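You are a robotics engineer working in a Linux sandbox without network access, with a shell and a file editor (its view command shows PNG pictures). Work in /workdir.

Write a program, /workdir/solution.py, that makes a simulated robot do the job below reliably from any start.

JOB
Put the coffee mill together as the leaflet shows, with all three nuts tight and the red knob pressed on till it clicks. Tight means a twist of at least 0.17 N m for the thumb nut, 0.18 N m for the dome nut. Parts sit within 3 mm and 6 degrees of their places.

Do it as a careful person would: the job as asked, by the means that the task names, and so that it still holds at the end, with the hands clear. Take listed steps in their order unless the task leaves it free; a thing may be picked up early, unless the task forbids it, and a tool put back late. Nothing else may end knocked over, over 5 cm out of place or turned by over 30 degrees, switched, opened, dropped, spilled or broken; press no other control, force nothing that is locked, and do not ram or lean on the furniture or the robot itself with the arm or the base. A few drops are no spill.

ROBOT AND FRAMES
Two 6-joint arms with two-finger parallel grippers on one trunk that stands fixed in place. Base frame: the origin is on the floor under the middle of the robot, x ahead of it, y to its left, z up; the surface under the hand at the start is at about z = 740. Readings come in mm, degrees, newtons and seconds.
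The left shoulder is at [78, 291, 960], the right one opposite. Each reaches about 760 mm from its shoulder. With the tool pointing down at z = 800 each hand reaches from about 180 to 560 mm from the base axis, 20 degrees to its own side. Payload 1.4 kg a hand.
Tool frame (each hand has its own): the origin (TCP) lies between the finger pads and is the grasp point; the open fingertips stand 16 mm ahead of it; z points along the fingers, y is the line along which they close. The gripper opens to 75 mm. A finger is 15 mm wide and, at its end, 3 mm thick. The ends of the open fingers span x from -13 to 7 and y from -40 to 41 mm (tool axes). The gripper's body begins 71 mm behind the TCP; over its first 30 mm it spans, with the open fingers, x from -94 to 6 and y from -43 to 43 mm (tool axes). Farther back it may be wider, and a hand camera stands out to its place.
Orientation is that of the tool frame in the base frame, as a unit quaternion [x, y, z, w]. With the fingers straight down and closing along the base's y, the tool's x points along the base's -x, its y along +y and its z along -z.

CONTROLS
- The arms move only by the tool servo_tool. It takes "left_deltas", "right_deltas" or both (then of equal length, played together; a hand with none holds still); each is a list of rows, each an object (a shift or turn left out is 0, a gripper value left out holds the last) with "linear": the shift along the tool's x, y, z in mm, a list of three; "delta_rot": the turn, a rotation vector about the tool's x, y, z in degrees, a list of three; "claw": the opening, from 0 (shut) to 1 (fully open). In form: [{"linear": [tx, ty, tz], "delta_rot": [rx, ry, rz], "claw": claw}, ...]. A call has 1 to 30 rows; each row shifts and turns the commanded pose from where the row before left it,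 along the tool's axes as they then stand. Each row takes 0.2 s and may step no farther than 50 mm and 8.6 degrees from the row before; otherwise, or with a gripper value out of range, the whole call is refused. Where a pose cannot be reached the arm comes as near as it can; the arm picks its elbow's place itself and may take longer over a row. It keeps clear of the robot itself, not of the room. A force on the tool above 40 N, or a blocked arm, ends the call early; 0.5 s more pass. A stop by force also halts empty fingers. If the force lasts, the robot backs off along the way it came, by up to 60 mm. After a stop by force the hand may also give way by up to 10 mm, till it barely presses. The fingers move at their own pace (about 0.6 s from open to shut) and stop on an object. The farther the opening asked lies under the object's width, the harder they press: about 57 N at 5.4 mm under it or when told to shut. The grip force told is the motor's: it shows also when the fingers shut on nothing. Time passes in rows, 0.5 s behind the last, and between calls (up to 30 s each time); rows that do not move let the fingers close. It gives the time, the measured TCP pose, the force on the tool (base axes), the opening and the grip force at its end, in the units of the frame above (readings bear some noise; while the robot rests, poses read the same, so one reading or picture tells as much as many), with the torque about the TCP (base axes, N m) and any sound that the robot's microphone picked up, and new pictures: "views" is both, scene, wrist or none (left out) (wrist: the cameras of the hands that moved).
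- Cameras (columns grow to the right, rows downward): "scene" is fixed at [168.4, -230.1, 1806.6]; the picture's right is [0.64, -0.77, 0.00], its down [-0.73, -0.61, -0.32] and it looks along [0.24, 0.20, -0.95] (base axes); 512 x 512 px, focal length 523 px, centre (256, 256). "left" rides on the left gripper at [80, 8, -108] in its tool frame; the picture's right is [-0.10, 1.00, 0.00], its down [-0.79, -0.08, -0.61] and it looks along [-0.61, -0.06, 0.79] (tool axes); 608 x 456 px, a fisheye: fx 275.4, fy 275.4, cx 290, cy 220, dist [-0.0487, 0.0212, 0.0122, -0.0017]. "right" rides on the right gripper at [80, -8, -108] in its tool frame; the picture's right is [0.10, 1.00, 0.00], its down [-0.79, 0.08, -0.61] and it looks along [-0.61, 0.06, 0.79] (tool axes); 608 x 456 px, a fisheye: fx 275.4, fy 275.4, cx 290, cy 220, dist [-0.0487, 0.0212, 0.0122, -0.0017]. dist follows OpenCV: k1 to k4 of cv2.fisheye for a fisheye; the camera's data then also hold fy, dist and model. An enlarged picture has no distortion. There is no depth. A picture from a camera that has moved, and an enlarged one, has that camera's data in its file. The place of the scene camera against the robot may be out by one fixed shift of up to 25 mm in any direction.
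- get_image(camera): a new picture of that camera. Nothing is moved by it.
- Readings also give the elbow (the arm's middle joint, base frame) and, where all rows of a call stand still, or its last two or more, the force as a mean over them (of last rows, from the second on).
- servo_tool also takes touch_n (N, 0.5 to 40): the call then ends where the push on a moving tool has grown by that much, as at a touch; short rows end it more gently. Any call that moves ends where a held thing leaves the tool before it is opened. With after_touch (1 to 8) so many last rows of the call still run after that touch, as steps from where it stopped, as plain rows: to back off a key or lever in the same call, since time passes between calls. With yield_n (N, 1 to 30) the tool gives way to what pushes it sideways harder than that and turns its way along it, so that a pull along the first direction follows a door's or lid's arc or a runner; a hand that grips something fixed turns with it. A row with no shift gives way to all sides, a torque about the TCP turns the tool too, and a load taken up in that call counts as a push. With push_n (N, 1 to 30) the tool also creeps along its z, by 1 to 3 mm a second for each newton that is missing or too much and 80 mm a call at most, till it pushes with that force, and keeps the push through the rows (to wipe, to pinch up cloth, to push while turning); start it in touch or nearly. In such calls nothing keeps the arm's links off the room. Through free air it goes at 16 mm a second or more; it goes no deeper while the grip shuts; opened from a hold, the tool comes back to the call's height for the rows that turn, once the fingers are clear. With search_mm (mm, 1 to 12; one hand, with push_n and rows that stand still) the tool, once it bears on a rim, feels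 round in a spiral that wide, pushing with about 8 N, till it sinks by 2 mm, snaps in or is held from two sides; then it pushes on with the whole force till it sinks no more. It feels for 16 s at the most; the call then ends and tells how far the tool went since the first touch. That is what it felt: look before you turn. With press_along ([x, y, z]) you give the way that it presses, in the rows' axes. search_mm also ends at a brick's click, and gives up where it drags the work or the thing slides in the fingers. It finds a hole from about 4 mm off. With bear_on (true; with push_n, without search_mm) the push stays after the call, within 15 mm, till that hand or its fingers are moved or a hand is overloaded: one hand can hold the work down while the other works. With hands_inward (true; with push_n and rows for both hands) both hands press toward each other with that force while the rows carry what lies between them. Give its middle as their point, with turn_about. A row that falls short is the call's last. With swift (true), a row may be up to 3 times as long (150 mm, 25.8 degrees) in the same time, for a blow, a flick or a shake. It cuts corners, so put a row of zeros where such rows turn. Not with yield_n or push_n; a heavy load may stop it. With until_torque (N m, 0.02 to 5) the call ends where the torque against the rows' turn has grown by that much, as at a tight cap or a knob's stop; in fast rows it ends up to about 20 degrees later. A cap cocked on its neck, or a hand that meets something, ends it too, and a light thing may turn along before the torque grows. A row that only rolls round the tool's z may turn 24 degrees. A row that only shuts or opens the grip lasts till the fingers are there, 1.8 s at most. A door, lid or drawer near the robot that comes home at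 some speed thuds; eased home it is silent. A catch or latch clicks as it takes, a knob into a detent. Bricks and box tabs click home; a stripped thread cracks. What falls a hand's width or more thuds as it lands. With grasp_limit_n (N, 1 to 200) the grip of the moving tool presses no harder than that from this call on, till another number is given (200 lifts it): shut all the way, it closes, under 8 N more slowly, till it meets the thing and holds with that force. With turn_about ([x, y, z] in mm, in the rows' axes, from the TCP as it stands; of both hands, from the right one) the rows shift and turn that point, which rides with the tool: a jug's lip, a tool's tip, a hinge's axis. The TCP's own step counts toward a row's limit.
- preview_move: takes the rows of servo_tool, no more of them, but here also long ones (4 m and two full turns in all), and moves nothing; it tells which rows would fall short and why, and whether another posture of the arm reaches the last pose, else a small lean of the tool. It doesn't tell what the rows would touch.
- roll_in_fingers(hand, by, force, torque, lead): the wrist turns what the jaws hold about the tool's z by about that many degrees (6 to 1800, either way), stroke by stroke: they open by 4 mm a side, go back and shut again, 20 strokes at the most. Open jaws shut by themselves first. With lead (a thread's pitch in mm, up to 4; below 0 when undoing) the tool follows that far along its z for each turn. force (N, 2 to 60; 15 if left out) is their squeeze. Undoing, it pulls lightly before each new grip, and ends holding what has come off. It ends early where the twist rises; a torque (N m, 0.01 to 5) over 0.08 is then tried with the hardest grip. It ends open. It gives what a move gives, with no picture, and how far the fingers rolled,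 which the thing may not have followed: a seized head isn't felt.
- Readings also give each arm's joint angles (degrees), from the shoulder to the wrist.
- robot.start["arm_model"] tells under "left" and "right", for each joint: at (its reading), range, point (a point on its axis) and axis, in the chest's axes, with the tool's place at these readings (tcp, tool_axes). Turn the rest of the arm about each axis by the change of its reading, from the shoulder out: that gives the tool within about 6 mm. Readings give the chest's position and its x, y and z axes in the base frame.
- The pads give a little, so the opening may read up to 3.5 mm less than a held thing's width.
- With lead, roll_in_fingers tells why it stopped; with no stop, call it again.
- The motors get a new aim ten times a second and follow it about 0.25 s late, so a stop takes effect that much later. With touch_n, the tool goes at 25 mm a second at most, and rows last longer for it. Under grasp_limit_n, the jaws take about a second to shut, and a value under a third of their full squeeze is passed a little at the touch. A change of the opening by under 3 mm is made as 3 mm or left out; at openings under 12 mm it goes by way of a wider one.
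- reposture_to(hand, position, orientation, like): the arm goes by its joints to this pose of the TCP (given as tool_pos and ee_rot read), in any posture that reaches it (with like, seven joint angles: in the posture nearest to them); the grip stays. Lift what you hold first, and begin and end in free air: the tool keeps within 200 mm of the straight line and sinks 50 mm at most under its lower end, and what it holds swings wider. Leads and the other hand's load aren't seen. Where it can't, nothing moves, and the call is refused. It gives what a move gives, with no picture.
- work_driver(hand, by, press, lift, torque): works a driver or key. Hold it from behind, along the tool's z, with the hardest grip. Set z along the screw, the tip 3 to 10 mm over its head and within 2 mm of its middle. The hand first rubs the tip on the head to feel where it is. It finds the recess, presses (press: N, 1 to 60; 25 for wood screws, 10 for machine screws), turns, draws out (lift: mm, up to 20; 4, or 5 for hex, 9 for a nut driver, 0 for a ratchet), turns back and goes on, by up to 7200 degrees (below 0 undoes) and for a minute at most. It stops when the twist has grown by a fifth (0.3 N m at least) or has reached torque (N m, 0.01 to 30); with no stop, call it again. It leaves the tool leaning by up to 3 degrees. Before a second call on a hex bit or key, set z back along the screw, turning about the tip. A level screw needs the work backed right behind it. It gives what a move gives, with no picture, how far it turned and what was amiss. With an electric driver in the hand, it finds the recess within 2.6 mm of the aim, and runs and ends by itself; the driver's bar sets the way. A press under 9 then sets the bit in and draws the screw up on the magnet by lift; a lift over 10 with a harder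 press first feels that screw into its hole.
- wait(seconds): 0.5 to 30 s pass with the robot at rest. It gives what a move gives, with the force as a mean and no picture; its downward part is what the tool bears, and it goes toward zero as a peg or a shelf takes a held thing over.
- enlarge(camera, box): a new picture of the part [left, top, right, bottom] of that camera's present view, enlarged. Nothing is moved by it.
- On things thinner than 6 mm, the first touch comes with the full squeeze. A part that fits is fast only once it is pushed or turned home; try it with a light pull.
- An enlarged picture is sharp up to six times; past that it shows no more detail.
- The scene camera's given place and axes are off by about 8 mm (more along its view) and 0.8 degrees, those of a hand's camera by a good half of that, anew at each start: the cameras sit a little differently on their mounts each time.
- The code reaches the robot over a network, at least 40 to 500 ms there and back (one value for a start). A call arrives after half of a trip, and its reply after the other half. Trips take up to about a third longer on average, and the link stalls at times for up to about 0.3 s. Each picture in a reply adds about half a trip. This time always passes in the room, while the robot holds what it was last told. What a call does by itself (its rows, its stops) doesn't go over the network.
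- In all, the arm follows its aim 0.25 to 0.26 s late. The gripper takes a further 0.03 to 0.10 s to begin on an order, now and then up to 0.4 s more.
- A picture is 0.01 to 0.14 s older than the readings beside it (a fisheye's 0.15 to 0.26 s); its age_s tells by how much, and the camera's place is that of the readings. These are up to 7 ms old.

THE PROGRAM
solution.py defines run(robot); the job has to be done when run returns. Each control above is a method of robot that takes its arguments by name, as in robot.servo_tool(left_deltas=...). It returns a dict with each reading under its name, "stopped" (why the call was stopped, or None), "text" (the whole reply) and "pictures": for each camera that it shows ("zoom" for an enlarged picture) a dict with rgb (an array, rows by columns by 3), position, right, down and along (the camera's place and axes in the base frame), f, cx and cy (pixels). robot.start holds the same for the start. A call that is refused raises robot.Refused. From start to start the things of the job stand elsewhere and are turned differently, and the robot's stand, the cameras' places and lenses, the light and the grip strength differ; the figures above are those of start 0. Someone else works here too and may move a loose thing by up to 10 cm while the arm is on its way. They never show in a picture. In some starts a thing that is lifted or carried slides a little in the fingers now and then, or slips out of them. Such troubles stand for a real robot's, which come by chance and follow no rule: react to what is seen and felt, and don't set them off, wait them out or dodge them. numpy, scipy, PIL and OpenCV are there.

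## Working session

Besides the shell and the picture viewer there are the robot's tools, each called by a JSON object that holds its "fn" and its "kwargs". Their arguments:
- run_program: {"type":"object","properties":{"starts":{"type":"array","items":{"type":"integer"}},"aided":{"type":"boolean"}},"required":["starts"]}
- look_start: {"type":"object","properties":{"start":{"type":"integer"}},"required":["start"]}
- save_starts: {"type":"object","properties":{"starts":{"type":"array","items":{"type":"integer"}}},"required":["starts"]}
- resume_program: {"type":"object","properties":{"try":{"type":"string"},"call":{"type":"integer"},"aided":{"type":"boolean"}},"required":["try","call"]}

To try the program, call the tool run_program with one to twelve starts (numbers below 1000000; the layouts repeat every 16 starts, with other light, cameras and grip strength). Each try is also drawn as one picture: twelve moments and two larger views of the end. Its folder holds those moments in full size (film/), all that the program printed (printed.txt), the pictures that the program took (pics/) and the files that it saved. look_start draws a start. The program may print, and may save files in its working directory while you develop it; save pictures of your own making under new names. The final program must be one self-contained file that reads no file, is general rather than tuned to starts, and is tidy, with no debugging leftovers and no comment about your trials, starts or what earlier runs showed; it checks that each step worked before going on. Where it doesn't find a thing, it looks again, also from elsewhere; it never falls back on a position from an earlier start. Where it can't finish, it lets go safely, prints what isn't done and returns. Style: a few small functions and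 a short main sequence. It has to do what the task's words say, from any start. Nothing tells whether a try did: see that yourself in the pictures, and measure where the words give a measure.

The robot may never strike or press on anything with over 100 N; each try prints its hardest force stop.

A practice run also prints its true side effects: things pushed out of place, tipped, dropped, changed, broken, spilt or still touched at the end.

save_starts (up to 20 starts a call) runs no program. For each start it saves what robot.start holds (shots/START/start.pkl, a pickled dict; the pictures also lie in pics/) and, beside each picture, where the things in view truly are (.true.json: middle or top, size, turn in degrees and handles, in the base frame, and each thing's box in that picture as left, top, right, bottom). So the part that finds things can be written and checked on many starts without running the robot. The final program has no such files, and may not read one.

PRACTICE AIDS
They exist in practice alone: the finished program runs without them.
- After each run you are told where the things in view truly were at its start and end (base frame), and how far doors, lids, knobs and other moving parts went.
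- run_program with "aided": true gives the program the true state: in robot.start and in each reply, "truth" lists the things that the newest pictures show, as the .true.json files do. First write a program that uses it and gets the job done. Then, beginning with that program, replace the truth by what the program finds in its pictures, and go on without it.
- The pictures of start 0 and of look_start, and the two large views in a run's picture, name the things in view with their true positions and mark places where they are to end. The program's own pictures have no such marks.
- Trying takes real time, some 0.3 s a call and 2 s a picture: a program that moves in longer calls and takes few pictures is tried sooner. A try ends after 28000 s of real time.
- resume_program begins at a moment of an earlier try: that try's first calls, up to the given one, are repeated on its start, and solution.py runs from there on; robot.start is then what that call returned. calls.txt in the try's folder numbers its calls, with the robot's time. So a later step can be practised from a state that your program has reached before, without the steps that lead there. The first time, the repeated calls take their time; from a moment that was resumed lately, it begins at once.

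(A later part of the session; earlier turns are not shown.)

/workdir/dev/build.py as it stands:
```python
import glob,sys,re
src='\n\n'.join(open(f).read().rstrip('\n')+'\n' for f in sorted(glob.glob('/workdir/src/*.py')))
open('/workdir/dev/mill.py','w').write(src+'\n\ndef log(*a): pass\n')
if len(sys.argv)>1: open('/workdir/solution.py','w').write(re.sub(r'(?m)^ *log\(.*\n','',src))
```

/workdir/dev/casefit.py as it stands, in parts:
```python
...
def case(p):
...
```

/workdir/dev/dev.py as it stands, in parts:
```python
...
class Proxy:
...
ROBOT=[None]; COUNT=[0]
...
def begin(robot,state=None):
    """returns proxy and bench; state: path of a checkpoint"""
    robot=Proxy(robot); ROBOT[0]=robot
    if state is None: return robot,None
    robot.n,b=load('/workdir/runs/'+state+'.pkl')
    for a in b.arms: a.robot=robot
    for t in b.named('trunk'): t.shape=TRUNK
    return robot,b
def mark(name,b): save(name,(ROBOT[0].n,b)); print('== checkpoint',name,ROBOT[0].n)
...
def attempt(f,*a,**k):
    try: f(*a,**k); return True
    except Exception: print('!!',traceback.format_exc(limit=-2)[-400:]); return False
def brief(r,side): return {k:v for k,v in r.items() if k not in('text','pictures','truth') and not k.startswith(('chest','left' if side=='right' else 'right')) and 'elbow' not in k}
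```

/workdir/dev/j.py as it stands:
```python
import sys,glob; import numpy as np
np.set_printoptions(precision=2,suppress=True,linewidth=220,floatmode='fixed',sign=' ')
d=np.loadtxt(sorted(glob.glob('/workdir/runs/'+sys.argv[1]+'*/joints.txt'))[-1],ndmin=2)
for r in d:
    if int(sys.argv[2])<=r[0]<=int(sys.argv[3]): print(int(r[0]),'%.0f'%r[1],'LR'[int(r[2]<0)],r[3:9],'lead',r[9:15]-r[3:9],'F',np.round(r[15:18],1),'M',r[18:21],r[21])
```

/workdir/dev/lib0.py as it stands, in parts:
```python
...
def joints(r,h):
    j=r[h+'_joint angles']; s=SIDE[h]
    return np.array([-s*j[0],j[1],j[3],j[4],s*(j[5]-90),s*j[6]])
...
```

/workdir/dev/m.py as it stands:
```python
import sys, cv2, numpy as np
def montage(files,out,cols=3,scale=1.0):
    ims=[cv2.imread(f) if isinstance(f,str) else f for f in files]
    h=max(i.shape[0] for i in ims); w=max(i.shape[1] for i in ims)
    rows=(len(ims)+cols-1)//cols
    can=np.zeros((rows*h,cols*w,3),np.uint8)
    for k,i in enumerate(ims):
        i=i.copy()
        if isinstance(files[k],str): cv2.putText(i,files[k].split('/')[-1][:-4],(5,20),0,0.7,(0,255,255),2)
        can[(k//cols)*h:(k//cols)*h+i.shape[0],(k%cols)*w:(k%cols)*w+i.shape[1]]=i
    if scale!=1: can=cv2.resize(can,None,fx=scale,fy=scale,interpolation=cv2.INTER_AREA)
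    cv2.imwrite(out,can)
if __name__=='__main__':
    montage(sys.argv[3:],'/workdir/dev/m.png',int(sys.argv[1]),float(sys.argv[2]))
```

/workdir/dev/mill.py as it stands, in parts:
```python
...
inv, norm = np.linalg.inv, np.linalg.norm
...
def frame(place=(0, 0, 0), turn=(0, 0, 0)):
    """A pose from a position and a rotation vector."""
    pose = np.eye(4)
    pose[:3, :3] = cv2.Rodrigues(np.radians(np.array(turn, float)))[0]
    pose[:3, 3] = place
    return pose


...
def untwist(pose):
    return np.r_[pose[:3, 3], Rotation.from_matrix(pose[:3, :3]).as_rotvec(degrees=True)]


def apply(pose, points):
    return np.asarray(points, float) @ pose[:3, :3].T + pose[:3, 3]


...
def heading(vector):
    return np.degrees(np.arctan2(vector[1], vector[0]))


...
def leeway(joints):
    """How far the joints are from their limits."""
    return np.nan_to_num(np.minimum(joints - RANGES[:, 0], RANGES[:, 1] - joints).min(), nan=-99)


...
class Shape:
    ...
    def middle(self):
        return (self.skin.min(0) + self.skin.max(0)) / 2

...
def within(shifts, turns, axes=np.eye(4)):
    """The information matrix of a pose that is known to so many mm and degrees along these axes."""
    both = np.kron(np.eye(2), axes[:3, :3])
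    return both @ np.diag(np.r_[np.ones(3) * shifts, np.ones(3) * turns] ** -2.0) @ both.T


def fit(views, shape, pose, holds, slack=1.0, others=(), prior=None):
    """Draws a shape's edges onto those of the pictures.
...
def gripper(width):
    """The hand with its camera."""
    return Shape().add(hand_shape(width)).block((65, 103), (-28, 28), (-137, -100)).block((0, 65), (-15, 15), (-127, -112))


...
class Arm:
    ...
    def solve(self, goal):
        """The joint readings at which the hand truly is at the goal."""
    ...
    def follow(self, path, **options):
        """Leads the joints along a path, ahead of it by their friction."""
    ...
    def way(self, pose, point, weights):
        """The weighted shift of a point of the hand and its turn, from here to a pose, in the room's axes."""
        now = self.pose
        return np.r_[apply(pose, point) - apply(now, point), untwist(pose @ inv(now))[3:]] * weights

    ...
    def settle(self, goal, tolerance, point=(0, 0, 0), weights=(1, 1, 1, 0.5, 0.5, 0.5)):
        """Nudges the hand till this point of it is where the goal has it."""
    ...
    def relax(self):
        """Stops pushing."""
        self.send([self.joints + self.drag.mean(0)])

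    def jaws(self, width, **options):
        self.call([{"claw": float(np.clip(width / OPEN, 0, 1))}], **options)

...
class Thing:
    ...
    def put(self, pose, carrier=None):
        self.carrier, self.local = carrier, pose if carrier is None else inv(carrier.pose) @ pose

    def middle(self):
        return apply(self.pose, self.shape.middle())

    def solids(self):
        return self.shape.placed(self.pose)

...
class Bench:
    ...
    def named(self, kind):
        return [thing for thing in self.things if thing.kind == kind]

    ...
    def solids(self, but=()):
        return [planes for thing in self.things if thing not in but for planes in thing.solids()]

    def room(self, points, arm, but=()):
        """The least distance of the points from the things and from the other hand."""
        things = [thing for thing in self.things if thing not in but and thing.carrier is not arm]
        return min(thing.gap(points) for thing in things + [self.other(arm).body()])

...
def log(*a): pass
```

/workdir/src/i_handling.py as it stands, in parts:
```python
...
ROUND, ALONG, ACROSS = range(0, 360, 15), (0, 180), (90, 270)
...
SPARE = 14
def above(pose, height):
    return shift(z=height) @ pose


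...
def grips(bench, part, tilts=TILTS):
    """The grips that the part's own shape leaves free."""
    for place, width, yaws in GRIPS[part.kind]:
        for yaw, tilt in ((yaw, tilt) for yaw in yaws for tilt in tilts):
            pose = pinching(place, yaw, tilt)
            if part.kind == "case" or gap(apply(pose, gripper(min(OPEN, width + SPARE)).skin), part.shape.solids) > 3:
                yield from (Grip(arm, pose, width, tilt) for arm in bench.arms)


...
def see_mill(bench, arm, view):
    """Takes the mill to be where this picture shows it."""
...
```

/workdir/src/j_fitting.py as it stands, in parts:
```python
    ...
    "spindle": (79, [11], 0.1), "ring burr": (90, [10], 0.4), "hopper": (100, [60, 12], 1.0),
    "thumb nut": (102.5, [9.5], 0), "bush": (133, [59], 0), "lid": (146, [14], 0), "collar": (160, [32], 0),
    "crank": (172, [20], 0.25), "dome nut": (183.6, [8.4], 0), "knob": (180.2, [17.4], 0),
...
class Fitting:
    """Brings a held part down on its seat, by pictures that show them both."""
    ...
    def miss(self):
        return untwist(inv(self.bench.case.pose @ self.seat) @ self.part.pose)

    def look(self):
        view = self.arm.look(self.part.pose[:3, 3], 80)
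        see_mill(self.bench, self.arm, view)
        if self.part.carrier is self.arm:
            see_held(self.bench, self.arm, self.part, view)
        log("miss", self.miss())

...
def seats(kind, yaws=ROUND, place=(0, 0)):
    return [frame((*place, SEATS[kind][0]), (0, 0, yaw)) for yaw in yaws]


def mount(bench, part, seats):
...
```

View /workdir/dev/m.png

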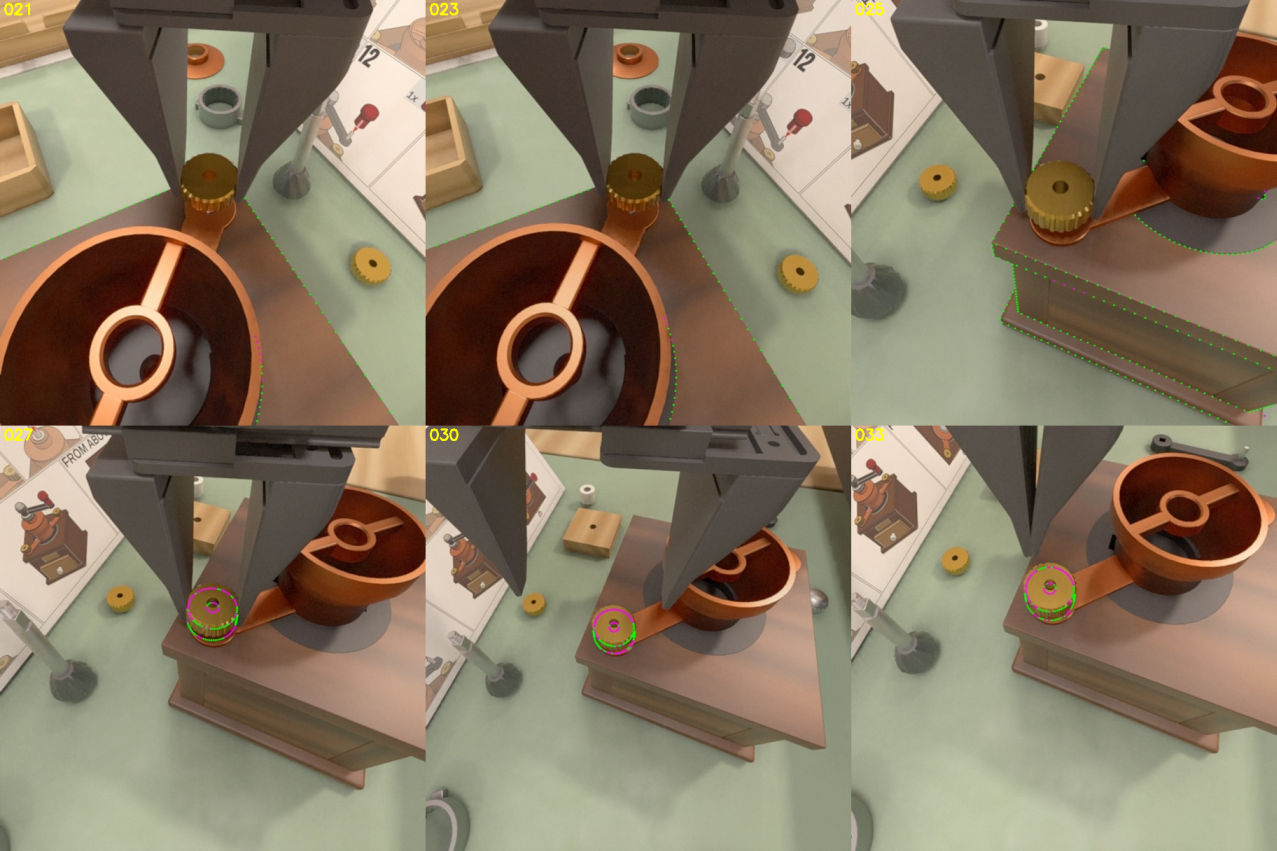

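```bash
cd /workdir; grep  "^{" runs/026_start11/printed.txt | cut -c1-520 | head -2; grep "hand \[" runs/026_start11/printed.txt;  python dev/j.py 026_start11 106 117
```

```text
{'stopped': 'the arm has no room for the strokes', 'clock': 263.6, 'right_tool_pos': [365.8, -7.0, 865.2], 'right_ee_rot': [0.635, 0.772, -0.001, -0.007], 'right_contact_force': [1.4, 1.8, 1.1], 'right_ft_torque': [-0.01, -0.04, 0.0], 'right_grip_width': 23.9, 'right_finger_force': 12.5, 'right_joint angles': [38.2, 32.7, 0.0, 88.8, 58.8, 89.3, 117.1], 'fingers rolled': 113.0, 'strokes': 5}
{'stopped': 'the force on the tool changed by as much as was asked; the commanded pose is now the measured one', 'clock': 327.8, 'right_tool_pos': [377.5, -9.5, 897.6], 'right_ee_rot': [0.643, 0.764, 0.044, 0.011], 'right_contact_force': [-4.3, -2.6, -2.2], 'right_ft_torque': [0.05, -0.08, 0.03], 'right_grip_width': 75.0, 'right_finger_force': 0.1, 'right_joint angles': [37.3, 27.4, 0.0, 90.0, 57.4, 90.1, 117.5], 'fingers rolled': 2.0, 'strokes': 2}
[111] hand [   0.05   -3.73    0.81   -2.44    0.43 -134.28]
[114] hand [10.94 -7.33 32.14  0.45 -5.82 -1.22]
[117] hand [-3.88 -1.53  0.54  0.02  1.59 -0.15]
[120] hand [-0.14 -0.31  0.89 -0.15  0.63  0.  ]
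107 226 R [ 45.45  44.56  66.09  67.07   0.30   7.17] lead [ 0.04 -0.10 -0.30  0.08  0.07 -0.63] F [-1.90 -2.00 -1.20] M [ 0.04 -0.02  0.02] 23.1
109 228 R [ 45.88  44.66  66.30  66.54   0.27   9.66] lead [ 0.16  0.57  0.09 -0.29 -0.10 -0.19] F [ 0.20  0.10  3.20] M [-0.02  0.00 -0.03] 23.1
111 264 R [  38.17   32.67   88.90   58.71    0.76 -117.04] lead [  7.87  12.55 -22.50   7.54  -0.59 126.50] F [ 1.40  1.80  1.10] M [-0.01 -0.04  0.00] 23.9
114 328 R [  37.30   27.38   89.96   57.45   -0.13 -117.47] lead [  8.74  17.84 -23.57   8.80   0.29 126.93] F [-4.30 -2.60 -2.20] M [ 0.05 -0.08  0.03] 75.0
117 335 R [  37.16   27.30   89.98   58.35   -0.07 -117.42] lead [  8.88  17.92 -23.58   7.90   0.24 126.88] F [-2.30 -1.40 -1.20] M [ 0.03 -0.06 -0.03] 0.0
```

```bash
cd /workdir
python - <<'E'
p='/workdir/dev/dev.py'; s=open(p).read()
s=s.replace('''    robot=Proxy(robot); ROBOT[0]=robot
''','''    robot=Proxy(robot); ROBOT[0]=robot; sys.stdout=open('log.txt','a',buffering=1)
''')
s+='''START=int(os.getcwd().split('start')[-1]) if 'start' in os.getcwd() else -1
def say(*a): print(*a); print(*a,file=sys.__stdout__)
'''
s=s.replace("except Exception: print('!!',traceback.format_exc(limit=-2)[-400:]); return False","except Exception as e: print('!!',traceback.format_exc()); say('!!',ROBOT[0].n,repr(e)); return False")
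open(p,'w').write(s)
p='/workdir/src/i_handling.py'; s=open(p).read()
s=s.replace("part.shape.solids) > 3:","part.shape.solids) > 1:")
open(p,'w').write(s)
p='/workdir/src/j_fitting.py'; s=open(p).read()
s=s.replace('"bush": (133, [59], 0)','"bush": (133.5, [58.5], 0)')
open(p,'w').write(s)
E
cat > src/k_screwing.py <<'E'
# ---------------------------------------------------------------- screwing

def about(place, angle):
    """A turn about the vertical through a place."""
    return frame(place, (0, 0, angle)) @ frame(-place)


class Screwing:
    """Turns a nut stroke by stroke."""

    def __init__(self, fitting):
        self.fitting, self.bench, self.arm, self.nut = fitting, fitting.bench, fitting.arm, fitting.part
        self.grip, self.height, self.angle = inv(self.nut.local), fitting.miss()[2], 0
        self.ends = [self.end(way) for way in (10, -10)]

    def hand(self, angle, height):
        return self.bench.case.pose @ self.fitting.seat @ frame((0, 0, height), (0, 0, angle)) @ self.grip

    def end(self, way):
        """How far the hand can turn one way."""
        skin, angle = gripper(round(self.arm.width + SPARE)).skin, 0
        while abs(angle) < 200:
            hand = self.hand(angle + way, 0)
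            if leeway(self.arm.solve(hand)) < 5 or self.bench.room(apply(hand, skin[skin[:, 2] < 5]), self.arm) < 6:
                break
            angle += way
        return angle

    def turn_to(self, angle, height, **options):
        count = int(abs(angle - self.angle) / 7) + 1
        path = [self.arm.solve(self.hand(a, height)) for a in np.linspace(self.angle, angle, count + 1)[1:]]
        self.angle = angle
        self.arm.follow(path, **options)

    def see_nut(self):
        """Measures how high the nut stands over its seat."""
        view = self.arm.look(self.nut.middle(), 70)
        see_mill(self.bench, self.arm, view)
        seat, others = self.bench.case.pose @ self.fitting.seat, self.bench.solids([self.nut])
        pose, found, _ = max((fit([view], self.nut.shape, above(seat, height), within((0.3, 0.3, 3), 0.3), 1, others)
                              for height in np.arange(0, self.height + 3, 1.5)), key=lambda result: result[1])
        self.height = (inv(seat) @ pose)[2, 3]
        log("nut", self.nut, view, pose, found, others, untwist(inv(seat) @ pose))
        self.nut.put(pose, self.bench.case)
E
cat > solution.py <<'E'
import sys; sys.path.insert(0,'/workdir/dev')
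from dev import *
def state(S,tag):
    a=S.arm; r=a.reply; log(tag,S.angle,'off',untwist(inv(S.hand(S.angle,S.height))@a.pose),'Mz',r[a.side+'_ft_torque'][2],'F',r[a.side+'_contact_force'],'lag6',a.order[5]-a.joints[5],'w',a.width,r[a.side+'_finger_force'],r['clock'],[v for k,v in r.items() if 'sound' in k])
def nut(b):
    part=[t for t in b.things if isinstance(t.carrier,Arm)][0]; arm=part.carrier
    seat=frame((48,48,102.5),(0,0,heading((inv(b.case.pose)@part.pose)[:3,0])))
    S=Screwing(Fitting(b,part,seat)); log('ends',S.ends); a0,a1=min(S.ends[0],70),max(S.ends[1],-70)
    arm.jaws(0,grasp_limit_n=15); state(S,'shut')
    S.turn_to(a1,S.height-4); state(S,'turned')
    for k in range(26):
        arm.relax(); arm.jaws(36); last=S.height
        if k<4 or k%2: S.see_nut()
        S.turn_to(a0,S.height); state(S,'back'); arm.jaws(0); 
        S.turn_to(a1,S.height-1); state(S,'turned')
        if k>3 and abs(arm.reply[arm.side+'_ft_torque'][2])>0.33: break
    arm.relax(); arm.jaws(36); S.see_nut(); S.turn_to(20,S.height); arm.settle(S.hand(20,S.height),1); mark('n1',b)
    arm.jaws(0,grasp_limit_n=200); state(S,'firm')
    for k in range(14):
        S.turn_to(19-k,S.height); state(S,'tight')
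        if abs(arm.reply[arm.side+'_ft_torque'][2])>0.55: break
    arm.relax(); arm.jaws(36); S.see_nut()
def rest(b):
    one=lambda k: b.named(k)[0]
    for kind,yaws in(('lid',ROUND),('collar',ROUND),('crank',(0,))):
        mount(b,one(kind),seats(kind,yaws)); mark(kind[:4],b)
def run(robot):
    robot,b=begin(robot,{11:'026_start11/n0',6:'026_start6/bush'}[START])
    attempt(nut if START==11 else rest,b)
E
```

```text
(no output)
```

{"fn": "resume_program", "kwargs": {"try": "026_start11", "call": 110}}

```text
start 11: the program ran to its end; ended at 629 s after 177 calls; force stops 0; side effects: none; picture: runs/027_start11/film.png
truly, at the start (base frame, mm): mill case middle [312.0, -55.0, 796.0], turned -2.0 degrees; grounds drawer middle [219.0, 157.0, 763.0], turned -90.0 degrees; burr spindle middle [457.0, 22.0, 797.0], turned 16.0 degrees; ring burr middle [453.0, 130.0, 751.0], turned -56.0 degrees; copper hopper middle [370.0, 146.0, 763.0], turned -86.0 degrees; bearing bush middle [463.0, -240.0, 754.0], turned 31.0 degrees; hopper lid middle [473.0, 220.0, 747.0], turned -90.0 degrees; notched collar middle [273.0, -181.0, 744.0], turned -144.0 degrees; mill crank middle [262.0, -266.0, 753.0], turned 174.0 degrees; thumb nut middle [505.0, -295.0, 747.0], turned -136.0 degrees; thumb nut middle [464.0, -59.0, 747.0], turned 148.0 degrees; dome nut middle [186.0, -145.0, 749.0], turned 91.0 degrees; crank knob middle [326.0, -176.0, 753.0], turned 90.0 degrees; spindle rest middle [435.0, -178.0, 750.0], turned 90.0 degrees; coffee mill leaflet middle [602.0, -51.0, 873.0], turned -90.0 degrees
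truly, at the end (base frame, mm): mill case middle [311.0, -54.0, 796.0], turned -1.0 degrees; grounds drawer middle [219.0, 157.0, 763.0], turned -90.0 degrees; burr spindle middle [457.0, 22.0, 797.0], turned 16.0 degrees; ring burr middle [453.0, 130.0, 751.0], turned -56.0 degrees; copper hopper middle [312.0, -55.0, 863.0], turned 44.0 degrees; bearing bush middle [463.0, -240.0, 754.0], turned 31.0 degrees; hopper lid middle [473.0, 220.0, 747.0], turned -90.0 degrees; notched collar middle [273.0, -181.0, 744.0], turned -144.0 degrees; mill crank middle [262.0, -266.0, 753.0], turned 174.0 degrees; thumb nut middle [360.0, -7.0, 850.0], turned -83.0 degrees; thumb nut middle [464.0, -59.0, 747.0], turned 148.0 degrees; dome nut middle [186.0, -145.0, 749.0], turned 91.0 degrees; crank knob middle [326.0, -176.0, 753.0], turned 90.0 degrees; spindle rest middle [435.0, -178.0, 750.0], turned 90.0 degrees; coffee mill leaflet middle [602.0, -51.0, 873.0], turned -90.0 degrees; dark bar middle [202.0, 435.0, 748.0], turned -90.0 degrees
```

{"fn": "resume_program", "kwargs": {"try": "026_start6", "call": 202}}

```text
start 6: the program ran to its end; ended at 626 s after 96 calls; force stops 0; side effects: none; picture: runs/028_start6/film.png
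truly, at the start (base frame, mm): mill case middle [330.0, 90.0, 796.0], turned -104.0 degrees; grounds drawer middle [328.0, 274.0, 763.0], turned -69.0 degrees; burr spindle middle [503.0, -231.0, 797.0], turned 32.0 degrees; ring burr middle [408.0, -60.0, 751.0], turned -93.0 degrees; copper hopper middle [472.0, 231.0, 763.0], turned -85.0 degrees; bearing bush middle [558.0, 168.0, 754.0], turned 85.0 degrees; hopper lid middle [504.0, 74.0, 747.0], turned 141.0 degrees; notched collar middle [471.0, -142.0, 744.0], turned 8.0 degrees; mill crank middle [284.0, -114.0, 753.0], turned -110.0 degrees; thumb nut middle [398.0, -168.0, 747.0], turned 122.0 degrees; thumb nut middle [467.0, -46.0, 747.0], turned 175.0 degrees; dome nut middle [531.0, -172.0, 749.0], turned 138.0 degrees; crank knob middle [426.0, -238.0, 753.0], turned -101.0 degrees; spindle rest middle [535.0, -78.0, 750.0], turned 90.0 degrees
truly, at the end (base frame, mm): mill case middle [330.0, 90.0, 796.0], turned -104.0 degrees; grounds drawer middle [328.0, 274.0, 763.0], turned -69.0 degrees; burr spindle middle [330.0, 89.0, 875.0], turned -103.0 degrees; ring burr middle [330.0, 90.0, 841.0], turned 77.0 degrees; copper hopper middle [330.0, 90.0, 863.0], turned -59.0 degrees; bearing bush middle [330.0, 90.0, 887.0], turned -74.0 degrees; hopper lid middle [329.0, 90.0, 893.0], turned -134.0 degrees; notched collar middle [330.0, 90.0, 905.0], turned 62.0 degrees; mill crank middle [316.0, -27.0, 759.0], turned -121.0 degrees; thumb nut middle [398.0, -168.0, 747.0], turned 122.0 degrees; thumb nut middle [467.0, -46.0, 747.0], turned 175.0 degrees; dome nut middle [531.0, -172.0, 749.0], turned 138.0 degrees; crank knob middle [426.0, -238.0, 753.0], turned -101.0 degrees; spindle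 rest middle [535.0, -78.0, 750.0], turned 90.0 degrees; dark bar middle [302.0, 535.0, 748.0], turned -90.0 degrees; dark bar middle [252.0, 535.0, 748.0], turned -90.0 degrees
!! 298 Failed('the right arm was held up: stopped in row 12 (right hand): the held thing left the tool; the commanded pose is now the measured one')
```

```bash
cd /workdir; ls -l --time-style=full-iso runs/02[78]*/{solution.py,log.txt} | cut -c30-; grep -v "mill case" runs/027_start11/log.txt | cut -c1-175 | sed 's/  */ /g'
```

```text
7 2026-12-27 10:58:35.183089659 +0000 runs/027_start11/log.txt
1 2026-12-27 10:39:46.845643175 +0000 runs/027_start11/solution.py
4 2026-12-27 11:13:09.135121601 +0000 runs/028_start6/log.txt
1 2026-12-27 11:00:04.474802978 +0000 runs/028_start6/solution.py
[110] ends [50, -80]
[111] shut 0 off [-0.32 -1.51 0.25 -0.13 -0.77 0.01] Mz 0.03 F [0.3, -0.5, 1.4] lag6 -0.16 w 23.7 19.6 229.1 []
[112] turned -70 off [ 1.29 -0.08 4.46 0.07 0.28 -0.88] Mz 0.04 F [-0.8, -0.8, -1.0] lag6 -0.97 w 23.7 19.5 232.6 []
[115] nut thumb nut #2 found 0.90 moved [-0.1 0.1 -0.2 0. -0.2 69.1] at [354.6 -8.7 846.8] lean 0.4 [-0.02 0.03 4.92 0.01 0.01 0. ]
[116] back 50 off [ 2.51 -0.03 1.87 -0.22 0.18 0.41] Mz -0.05 F [0.9, 1.1, 0.1] lag6 -0.23 w 35.8 0.0 240.1 []
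[118] turned -70 off [ 0.98 0.02 1.99 0.05 0.29 -0.78] Mz 0.07 F [-0.3, -1.5, -0.1] lag6 -0.91 w 23.8 15.9 246.6 []
[121] nut thumb nut #4 found 0.91 moved [ 0. 0. -0.6 -0. -0. -0. ] at [354.6 -9.2 846.6] lean 0.5 [-0. 0.03 4.36 -0.01 0. -0. ]
[122] back 50 off [ 2.76 -0.71 1.06 -0.19 0.15 0.56] Mz -0.02 F [2.9, 2.5, -1.3] lag6 -0.16 w 35.8 0.1 253.8 []
[124] turned -70 off [ 2.08 0.56 1.1 -0.24 0.65 -0.72] Mz 0.04 F [-0.9, 0.8, -0.8] lag6 -0.87 w 23.8 15.7 260.4 []
[127] nut thumb nut #6 found 0.88 moved [-0. 0.1 -0.2 0. -0. -0. ] at [354.6 -9.1 846.5] lean 0.7 [-0.05 0.09 4.18 -0. -0. -0. ]
[128] back 50 off [ 2.5 0.36 1.11 -0.24 0.16 0.55] Mz -0.03 F [2.9, 2.4, 1.0] lag6 -0.08 w 35.8 0.1 267.6 []
[130] turned -70 off [ 1.4 0.62 1.07 -0.27 0.43 -0.57] Mz 0.01 F [0.1, 0.0, 0.8] lag6 -0.74 w 23.8 15.5 274.1 []
[133] nut thumb nut #8 found 0.89 moved [ 0. -0.1 -0.2 -0. -0. 0. ] at [354.6 -8.8 846.4] lean 0.6 [-0.04 -0.05 3.96 -0.01 -0.01 0. ]
[134] back 50 off [ 2.48 -0.01 0.97 -0.35 0.17 0.55] Mz -0.06 F [0.2, 1.0, -0.1] lag6 -0.12 w 35.8 0.0 281.4 []
[136] turned -70 off [ 1.48 0.96 0.98 -0.16 0.74 -0.53] Mz 0.07 F [4.0, 3.0, 1.3] lag6 -0.73 w 23.8 15.6 288.1 []
[139] back 50 off [ 2.8 -0. 1.06 -0.32 0.01 0.71] Mz -0.01 F [1.6, 0.2, 0.0] lag6 -0.05 w 35.8 0.0 295.1 []
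[141] turned -70 off [ 2.02 0.64 0.87 -0.04 0.73 -0.53] Mz 0.06 F [2.8, 1.3, 0.7] lag6 -0.68 w 23.8 15.7 301.5 []
[144] nut thumb nut #10 found 0.89 moved [-0.1 0.1 -0.3 0. -0. -0. ] at [354.4 -8.5 846. ] lean 0.8 [-0.11 0.01 3.65 0.02 -0.02 0. ]
[145] back 50 off [ 2.47 -0.81 0.78 -0.26 0.08 0.71] Mz 0.0 F [1.4, 1.8, -0.4] lag6 -0.03 w 35.8 0.0 308.8 []
[147] turned -70 off [ 1.22 0.48 0.77 -0.11 0.71 -0.5 ] Mz 0.08 F [2.9, 1.4, 0.2] lag6 -0.76 w 23.8 15.3 315.3 []
[150] back 50 off [ 1.96 -0.86 -0.2 -0.17 0.02 0.71] Mz -0.01 F [1.9, 3.1, 0.0] lag6 0.02 w 35.8 0.1 322.1 []
[152] turned -70 off [ 0.97 0.41 -0.18 -0.47 0.4 -0.4 ] Mz 0.07 F [-2.6, -1.9, 0.4] lag6 -0.67 w 23.8 15.3 328.6 []
[155] nut thumb nut #12 found 0.91 moved [ 0. -0.1 -0.7 -0. -0. 0. ] at [354.4 -8. 845.5] lean 0.8 [-0.07 -0.1 2.92 -0. -0.02 0. ]
[156] back 50 off [ 2.12 -0.84 0.49 -0.28 -0.11 0.79] Mz 0.0 F [2.6, 1.6, -0.3] lag6 0.02 w 35.8 0.1 335.9 []
[158] turned -70 off [ 0.79 -0.09 0.37 -0.33 0.61 -0.45] Mz 0.06 F [-1.1, -0.8, -0.7] lag6 -0.82 w 23.8 16.1 342.6 []
[161] back 50 off [ 1.99 -0.45 -0.2 -0.18 -0.17 0.95] Mz -0.01 F [1.4, 1.7, -0.7] lag6 0.21 w 35.8 0.1 349.2 []
[163] turned -70 off [ 0.76 0.11 -0.32 -0.23 0.37 -0.46] Mz 0.06 F [0.8, -0.4, -0.5] lag6 -0.71 w 23.8 15.3 355.9 []
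[166] nut thumb nut #14 found 0.89 moved [-0.1 0. -0.4 0. 0. -0. ] at [353.9 -8.1 845. ] lean 0.9 [-0.13 -0.07 2.52 0.01 -0.02 0. ]
[167] back 50 off [ 2.75 -0.01 -0.28 -0.37 0.02 0.85] Mz -0.02 F [0.5, 1.6, 0.1] lag6 0.07 w 35.8 0.1 363.2 []
[169] turned -70 off [ 1.21 0.44 -0.77 -0.37 0.65 -0.4 ] Mz 0.06 F [2.8, 2.1, 0.3] lag6 -0.7 w 23.8 15.5 369.7 []
[172] back 50 off [ 2.46 0. -0.17 -0.28 -0.05 1. ] Mz -0.05 F [1.4, 0.3, -0.6] lag6 0.26 w 35.8 0.1 376.6 []
[174] turned -70 off [ 0.97 -0.1 -0.2 -0.36 0.88 -0.28] Mz 0.08 F [0.1, 0.4, -0.5] lag6 -0.73 w 23.8 15.4 383.1 []
[177] nut thumb nut #16 found 0.90 moved [-0. 0. -0.5 -0. -0. -0. ] at [354. -8.3 844.3] lean 0.9 [-0.13 -0.06 1.99 0.01 -0.03 0. ]
[178] back 50 off [ 2.22 0.43 -0.87 -0.32 -0.03 1.04] Mz -0.03 F [3.8, 4.0, 0.6] lag6 0.34 w 35.8 0.0 390.4 []
[180] turned -70 off [ 0.72 0.02 -0.97 -0.46 0.52 -0.25] Mz 0.05 F [-0.8, 1.2, 0.4] lag6 -0.63 w 23.8 15.8 396.9 []
[183] back 50 off [ 2.9 0.24 -0.38 -0.32 -0.04 0.88] Mz -0.01 F [1.6, 1.5, -0.8] lag6 0.1 w 35.8 0.0 403.7 []
[185] turned -70 off [ 2.35 0.79 -0.56 -0.53 0.98 -0.36] Mz 0.07 F [4.4, 4.1, 1.1] lag6 -0.66 w 23.8 15.7 410.3 []
[188] nut thumb nut #18 found 0.88 moved [ 0. -0. -0.6 -0. 0. 0. ] at [353.7 -7.8 844.2] lean 1.0 [-0.1 -0.09 1.43 -0. -0.02 0. ]
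[189] back 50 off [ 3.24 -0.02 -1.55 -0.35 -0.11 1.06] Mz 0.0 F [2.6, 2.5, 0.3] lag6 0.19 w 35.8 0.0 417.6 []
[191] turned -70 off [ 1.66 0.08 -1.63 -0.55 0.82 -0.16] Mz 0.1 F [5.9, 3.5, 1.8] lag6 -0.55 w 23.8 15.1 424.2 []
[194] back 50 off [ 3.09 -0.16 -1.74 -0.16 -0.24 0.97] Mz 0.0 F [3.4, 3.4, -0.8] lag6 0.1 w 35.8 0.1 431.1 []
[196] turned -70 off [ 0.61 -0.2 -2.05 -0.56 0.71 -0.16] Mz 0.07 F [2.9, 1.9, 2.1] lag6 -0.65 w 23.7 15.6 437.7 []
[199] nut thumb nut #20 found 0.86 moved [-0. 0. -0.4 0. -0. -0. ] at [353.6 -7.6 843.5] lean 1.0 [-0.15 -0.06 0.99 0. -0.03 0. ]
[200] back 50 off [ 2.08 -0.27 -1.48 -0.55 -0.12 0.99] Mz -0.02 F [1.8, 2.1, -0.5] lag6 0.18 w 35.8 0.1 445.2 []
[202] turned -70 off [ 1.02 -0.01 -1.48 -0.52 0.56 0.24] Mz 0.06 F [2.5, 1.2, 0.0] lag6 -0.17 w 23.8 14.3 451.9 []
[205] back 50 off [ 2.46 -0.73 -2.28 -0.3 -0.16 1.15] Mz -0.05 F [3.5, 5.3, 0.3] lag6 0.3 w 35.8 0.1 458.9 []
[207] turned -70 off [ 0.21 -0.03 -2.2 -0.63 0.69 0.12] Mz 0.07 F [4.4, 4.0, 0.5] lag6 -0.42 w 23.8 10.2 465.7 []
[210] nut thumb nut #22 found 0.87 moved [-0. 0. -0.6 0. -0. -0. ] at [353.6 -8. 842.7] lean 1.1 [-0.18 -0.05 0.44 0. -0.04 0. ]
[211] back 50 off [ 3.14 -0.37 -1.9 -0.33 -0.06 1.31] Mz -0.04 F [1.5, 1.8, -1.1] lag6 0.43 w 35.8 0.0 473.1 []
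[213] turned -70 off [ 2.42 0.66 -1.91 -0.36 1.06 -0.25] Mz 0.05 F [3.6, 2.2, 0.6] lag6 -0.55 w 23.8 15.0 479.6 []
[216] back 50 off [ 3. -0.92 -2.9 -0.4 -0.16 1.39] Mz -0.06 F [3.6, 4.4, 0.8] lag6 0.43 w 35.8 0.0 486.2 []
[218] turned -70 off [ 0.69 0.28 -2.89 -0.63 0.62 -0.5 ] Mz 0.09 F [4.5, 3.0, 0.5] lag6 -0.91 w 24.2 12.5 492.8 []
[221] nut thumb nut #24 found 0.85 moved [ 0.1 0. -0.3 0. -0. -0. ] at [353.6 -7.5 842.7] lean 1.1 [-0.09 -0.04 0.09 0.01 -0.04 0. ]
[222] back 50 off [ 2.15 -0.28 -2.35 -0.38 -0.19 1.23] Mz -0.05 F [3.6, 3.2, 0.8] lag6 0.41 w 36.1 0.0 500.0 []
[224] turned -70 off [-0. -0.28 -2.75 -0.8 0.42 -0.61] Mz 0.14 F [0.0, -0.6, 0.2] lag6 -1.1 w 24.1 13.5 506.5 []
[227] back 50 off [ 4.48 -0.02 -0.7 -0.32 -0.11 1.32] Mz -0.01 F [3.6, 4.4, -0.4] lag6 0.3 w 36.0 0.0 513.3 []
[229] turned -70 off [-0.66 -0.48 -1.44 -0.71 -0.05 -0.73] Mz 0.16 F [-1.1, -1.0, 0.3] lag6 -1.14 w 23.8 12.7 519.8 []
[232] nut thumb nut #26 found 0.88 moved [-0.1 0. 0.1 -0. -0. -0. ] at [353.5 -7.9 842.9] lean 1.1 [-0.15 -0.01 0.21 -0. -0.04 0. ]
[233] back 50 off [ 3.17 0.05 -1.98 -0.3 -0.15 1.37] Mz -0.04 F [2.0, 1.8, -0.1] lag6 0.49 w 35.8 0.0 527.2 []
[235] turned -70 off [ 0.15 0.21 -2.25 -0.85 0.42 -0.74] Mz 0.14 F [1.5, 1.6, 0.3] lag6 -1.18 w 23.7 13.6 533.8 []
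[238] back 50 off [ 3.27 0.38 -1.38 -0.46 -0.18 1.38] Mz -0.02 F [2.8, 2.7, 0.5] lag6 0.46 w 35.8 0.0 540.7 []
[240] turned -70 off [-0.09 0.06 -1.66 -0.74 0.3 -0.63] Mz 0.11 F [-1.3, -0.1, -0.4] lag6 -1.05 w 23.7 13.3 547.5 []
[243] nut thumb nut #28 found 0.88 moved [-0. -0. 0. -0. 0. 0.] at [353.3 -7.5 842.4] lean 1.1 [-0.18 -0.04 0.22 -0.01 -0.03 0. ]
[244] back 50 off [ 3.96 0.65 -1.73 -0.44 -0.15 1.46] Mz -0.04 F [1.9, 0.9, 0.4] lag6 0.5 w 35.8 0.0 554.7 []
[246] turned -70 off [-0.48 0. -2.21 -0.81 0.51 -0.54] Mz 0.17 F [0.7, 1.2, -0.5] lag6 -1.09 w 23.7 14.0 561.2 []
[249] back 50 off [ 3.73 -0.23 -3.12 -0.26 -0.27 1.55] Mz -0.01 F [2.3, 2.2, -0.3] lag6 0.54 w 35.8 0.1 567.9 []
[251] turned -70 off [ 0.9 -0.28 -3.18 -0.92 0.63 -0.54] Mz 0.16 F [-2.4, -0.9, 0.5] lag6 -1.04 w 23.7 15.2 574.7 []
[254] nut thumb nut #30 found 0.90 moved [-0. 0. 0.1 0. -0. -0. ] at [353.1 -7.3 842.8] lean 1.1 [-0.18 -0.04 0.29 0. -0.04 0. ]
[255] back 50 off [ 3.42 -0.78 -2.82 -0.41 -0.25 1.49] Mz -0.01 F [2.9, 3.8, -0.5] lag6 0.46 w 35.8 0.1 582.0 []
[257] turned -70 off [ 0.19 0.46 -2.62 -0.85 0.94 -0.26] Mz 0.15 F [7.4, 5.1, 2.1] lag6 -0.87 w 23.8 11.5 588.5 []
[260] nut thumb nut #32 found 0.89 moved [ 0.1 -0.1 -0.3 -0. -0. 0. ] at [353.6 -7.4 842.2] lean 1.1 [-0.11 -0.09 0.02 -0.01 -0.04 0. ]
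== checkpoint n1 269
[270] firm 20 off [ 1.91 -1.19 -0.52 -0.51 -0.23 0.61] Mz 0.06 F [-2.9, -2.3, 0.4] lag6 0.16 w 23.3 60.1 606.2 []
[271] tight 19 off [ 1.71 -1.34 -0.5 -0.4 -0.25 -0.09] Mz 0.14 F [-0.6, -0.4, -0.1] lag6 -0.45 w 23.3 59.8 607.7 []
[272] tight 18 off [ 1.28 -1.47 -0.61 -0.4 -0.09 -0.57] Mz 0.14 F [1.8, 0.6, 0.3] lag6 -0.85 w 23.3 59.6 609.2 []
[273] tight 17 off [ 1.65 -1.19 -0.72 -0.38 0.07 -1.01] Mz 0.17 F [-5.6, -6.9, 0.0] lag6 -1.2 w 23.3 59.9 610.6 []
[274] tight 16 off [ 1.51 -1.25 -0.73 -0.28 0.14 -1.46] Mz 0.26 F [-4.3, -5.6, -0.3] lag6 -1.56 w 23.3 60.4 612.1 []
[275] tight 15 off [ 1.55 -0.68 -0.64 -0.24 0.13 -1.58] Mz 0.27 F [-3.2, -3.9, -0.6] lag6 -1.6 w 23.3 60.5 613.7 []
[276] tight 14 off [ 1.48 -0.23 -0.65 -0.22 0.12 -1.86] Mz 0.31 F [-3.3, -4.1, -1.7] lag6 -1.79 w 23.3 59.9 615.1 []
[277] tight 13 off [ 1.45 0. -0.22 -0.18 0.03 -1.93] Mz 0.31 F [-5.3, -5.7, 0.3] lag6 -1.82 w 23.3 60.1 616.6 []
[278] tight 12 off [ 1.22 0.01 -0.66 -0.22 0.13 -2.01] Mz 0.33 F [-4.7, -7.3, 0.0] lag6 -1.88 w 23.3 59.9 618.0 []
[279] tight 11 off [ 1.28 -0.01 -0.21 -0.17 0.02 -2.12] Mz 0.35 F [-4.5, -5.0, 1.7] lag6 -1.98 w 23.3 59.6 619.5 []
[280] tight 10 off [ 1.28 0.03 -0.68 -0.2 0.12 -2.04] Mz 0.32 F [-5.7, -6.4, -0.1] lag6 -1.9 w 23.3 60.2 621.0 []
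[281] tight 9 off [ 1.38 0.11 -0.22 -0.12 0.05 -2.05] Mz 0.33 F [-4.8, -6.5, -0.7] lag6 -1.88 w 23.3 60.0 622.4 []
[282] tight 8 off [ 1.55 -0.2 -0.58 -0.11 0.01 -1.88] Mz 0.31 F [-7.3, -8.5, 0.3] lag6 -1.76 w 23.3 60.4 623.9 []
[283] tight 7 off [ 1.24 -0.09 -0.74 -0.18 0.22 -2.05] Mz 0.36 F [-3.8, -3.8, -0.1] lag6 -1.89 w 23.3 60.4 625.3 []
[284] tight 6 off [ 1.41 -0.04 -0.56 -0.16 0.18 -2.12] Mz 0.32 F [-5.1, -6.1, 0.3] lag6 -1.96 w 23.3 59.8 626.8 []
[287] nut thumb nut #34 found 0.89 moved [ 0.1 0.2 0.6 -0. 0.1 -0. ] at [353.8 -7.5 842.7] lean 0.9 [-0.03 0.09 0.6 -0.03 0.04 -0. ]
```

```bash
cd /workdir; grep -v "mill case" runs/028_start6/log.txt | cut -c1-175 | sed 's/  */ /g' | grep -v "^ " | tail -42
```

```text
[205] locate lid #1 found 0.90 moved [ 1. -4.6 -0.1 -0. 0.1 0. ] at [495.9 80.6 739.9] lean 0.1
[210] locate lid #2 found 0.89 moved [-1.2 3.4 0.3 -0.1 0. 0.2] at [494.7 77.2 740.2] lean 0.2
[219] shut lid 28.2 [ 0.43 0.29 -1.55 -0.55 -1.15 -0.04]
[221] held lid #3 found 0.87 moved [-0.5 -0.5 -0.4 0. 0.1 0. ] at [492.7 78.8 758.9] lean 0.5
[224] held lid #5 found 0.87 moved [ 0. -0.1 0.2 -0.1 -0.2 -0. ] at [318.7 94.5 939. ] lean 1.0
[224] miss [-1.11 -1.6 52.13 -1.18 0. 0.35]
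[228] held lid #7 found 0.88 moved [-0. -0.1 0.2 -0.1 -0.1 -0. ] at [319.2 92.7 904.1] lean 0.2
[228] miss [-0.24 0.65 18.45 0.11 0.08 1.86]
[229] lower 7 [-0.76 -0.78 1.98 -0.72 -0.12 0.43]
[230] lower -2 [-0.43 -0.7 0.97 0.23 -0.04 0.27]
[231] held lid #9 found 0.87 moved [-0. -0.1 0.1 -0.2 0.1 -0. ] at [318.3 93.8 886.8] lean 0.2
[231] miss [-0.04 -1.22 1.2 -0. -0.1 0.24]
[235] mounted lid #11 found 0.90 moved [-0.1 0. 0.1 -0.5 -0.3 -0. ] at [318.1 93.6 886.9] lean 0.4 [ -0.72 -1.03 147.32 -0.58 -0.23 -29.76]
== checkpoint lid 236
[236] plan collar right 16
[239] locate collar #12 found 0.88 moved [ 3.5 -1.1 1.1 0. -0.2 -0. ] at [ 464.3 -140.1 741.1] lean 0.2
[243] locate collar #13 found 0.90 moved [ 0.1 0.4 0.3 -0.1 -0.1 -0.7] at [ 464.4 -139.8 741.4] lean 0.3
[252] shut collar 31.9 [-0.91 0.46 -0.33 -0. -0.51 -0.34]
[254] held collar #14 found 0.85 moved [-0.4 0.6 -0.7 0.2 0. -0. ] at [ 463.3 -139.2 767.9] lean 0.2
[256] held collar #16 found 0.92 moved [ 0.6 0.1 -0.4 0. 0.2 0. ] at [320.8 93.9 943.1] lean 0.5
[256] miss [ 2.53 1.67 43.83 -0.03 -0.31 0.29]
[260] held collar #18 found 0.92 moved [ 0. 0. -0.1 0. -0.1 0. ] at [321.2 91.5 934.4] lean 0.7
[260] miss [-0.02 -1.15 34.82 -0.65 -0.22 1.94]
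[262] held collar #20 found 0.91 moved [-0. -0. 0. 0.1 0. -0. ] at [320.1 92.1 934.4] lean 0.3
[262] miss [-0.13 0.1 34.85 -0.13 -0.3 0.48]
[263] lower 25 [ 1.15 -0.08 24.85 -0.06 -0.3 0.03]
[264] lower 10.85 [ 1.02 -0.29 11.3 -0.04 -0.3 -0.01]
[265] lower -2 [ 0.31 -0.44 1.53 -0.03 -0.07 -0.02]
[266] lower -2 [ 0.86 -0.36 0.88 -0.01 -0.47 0.01]
[267] held collar #22 found 0.90 moved [-0.5 -0.1 0.3 -0. 0. -0. ] at [320.8 92.2 900.7] lean 0.4
[267] miss [ 0.38 -0.29 1.34 0.09 -0.48 0.04]
[271] mounted collar #24 found 0.88 moved [-0.3 -0. 0.3 0.5 0.6 -0. ] at [319.6 92.3 901.5] lean 0.5 [ 0.08 0.27 161.64 -0.09 0.8 165. ]
== checkpoint coll 272
[272] plan crank right 16
[275] locate crank #25 found 0.90 moved [-2. 2.2 0.5 -0.1 -0. 0.2] at [290.3 -71.9 740.5] lean 0.1
[286] locate crank #26 found 0.82 moved [-0.1 -0.1 0.2 -0. -0.1 0.2] at [290.1 -71.7 740.6] lean 0.2
[295] shut crank 11.0 [ 0.94 -0. -1.05 0.29 -0.23 -0.24]
[297] held crank #27 found 0.86 moved [ 0.2 0.2 0. -0. 0.1 -0.2] at [290.3 -71.3 765.7] lean 0.2
!! Traceback (most recent call last):
mill.Failed: the right arm was held up: stopped in row 12 (right hand): the held thing left the tool; the commanded pose is now the measured one

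!! 298 Failed('the right arm was held up: stopped in row 12 (right hand): the held thing left the tool; the commanded pose is now the measured one')
```

```bash
cd /workdir; python dev/j.py 027 113 122 | cut -c1-170; python dev/j.py 027 252 260 | cut -c1-170; cat runs/027_start11/calls.txt | sed -n '112,120p'; cat runs/026_start11/printed.txt | grep -i "command" | cut -c1-200 | head -3
```

```text
113 233 R [ 39.74  41.44  73.18  64.14   0.69 -53.64] lead [ 0.04  0.04 -0.46  0.23 -0.04 -0.35] F [-3.10 -2.40 -0.90] M [ 0.12 -0.13  0.00] 23.7
114 234 R [ 39.75  41.49  73.09  64.27   0.61 -53.65] lead [ 0.03 -0.01 -0.36  0.10  0.04 -0.34] F [-3.50 -2.70 -0.70] M [ 0.02 -0.04  0.02] 35.8
116 240 R [49.92 39.50 76.57 62.10 -0.03 55.20] lead [ 0.21 -0.09 -0.62  0.31  0.10 -0.23] F [ 0.90  1.10  0.10] M [-0.02  0.00 -0.05] 35.8
117 242 R [49.91 39.53 76.46 61.94 -0.13 55.20] lead [ 0.21 -0.13 -0.52  0.47  0.21 -0.23] F [ 1.40  1.50 -0.50] M [-0.04 -0.03  0.00] 23.8
118 247 R [ 39.75  41.58  73.56  63.86   0.78 -53.89] lead [ 0.17 -0.30 -0.20  0.01 -0.33 -0.91] F [-0.30 -1.50 -0.10] M [ 0.21 -0.05  0.07] 23.8
119 247 R [ 39.67  41.52  73.71  63.77   0.94 -53.81] lead [ 0.17  0.07 -0.53  0.28 -0.20 -0.36] F [-3.50 -2.00 -0.20] M [ 0.10 -0.06  0.01] 23.8
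120 248 R [ 39.72  41.51  73.73  63.76   0.94 -53.75] lead [ 0.12  0.08 -0.54  0.28 -0.20 -0.42] F [-4.20 -3.20 -1.20] M [ 0.04  0.00 -0.03] 35.8
122 254 R [ 49.73  39.52  76.38  62.27   0.09  55.06] lead [ 0.30 -0.13 -0.37  0.14  0.10 -0.16] F [ 2.90  2.50 -1.30] M [ 0.00  0.01 -0.02] 35.8
252 576 R [ 39.51  41.91  72.97  64.42   1.93 -53.30] lead [ 0.18  0.08 -0.48  0.22 -0.20 -0.26] F [-1.50 -0.40 -1.60] M [ 0.04 -0.11  0.03] 23.7
253 577 R [ 39.21  42.00  72.84  64.55   2.01 -53.36] lead [ 0.48 -0.01 -0.35  0.09 -0.28 -0.20] F [-1.90 -0.80 -3.20] M [-0.08 -0.09  0.03] 35.8
255 582 R [ 49.70  40.40  74.83  63.66   0.74  55.09] lead [ 0.61 -0.00  0.37 -0.73 -0.35  0.46] F [ 2.90  3.80 -0.50] M [-0.03  0.01 -0.01] 35.8
256 584 R [ 49.73  40.36  74.97  63.33   0.75  55.06] lead [ 0.58  0.04  0.23 -0.39 -0.36  0.49] F [ 5.40  6.60  1.90] M [-0.06  0.04 -0.03] 23.8
257 588 R [ 39.52  42.44  72.20  64.91   2.02 -53.44] lead [ 0.65  0.05  0.12 -0.38 -1.39 -0.87] F [ 7.40  5.10  2.10] M [ 0.05  0.01  0.15] 23.8
258 589 R [ 39.48  42.32  72.40  64.83   2.02 -53.40] lead [ 0.12  0.13 -0.58  0.27 -0.04 -0.31] F [ 2.40  3.10 -0.30] M [-0.03 -0.10  0.14] 23.8
259 590 R [ 39.26  42.33  72.40  64.89   2.10 -53.52] lead [ 0.34  0.11 -0.58  0.20 -0.12 -0.19] F [-0.90  0.60 -0.30] M [-0.02 -0.05  0.07] 35.8
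112 232.6 s servo_tool
113 233.4 s servo_tool
114 234.5 s servo_tool
115 234.6 s enlarge
116 240.1 s servo_tool
117 241.7 s servo_tool
118 246.6 s servo_tool
119 247.4 s servo_tool
120 248.4 s servo_tool
{'stopped': 'the force on the tool changed by as much as was asked; the commanded pose is now the measured one', 'clock': 327.8, 'right_tool_pos': [377.5, -9.5, 897.6], 'right_ee_rot': [0.643, 0.764, 
stopped: the force on the tool changed by as much as was asked; the commanded pose is now the measured one
```

```bash
cd /workdir; python dev/m.py 3 0.7 runs/027_start11/v/{002,034}.jpg runs/028_start6/v/{011,024,026,027}.jpg
```

```text
(no output)
```

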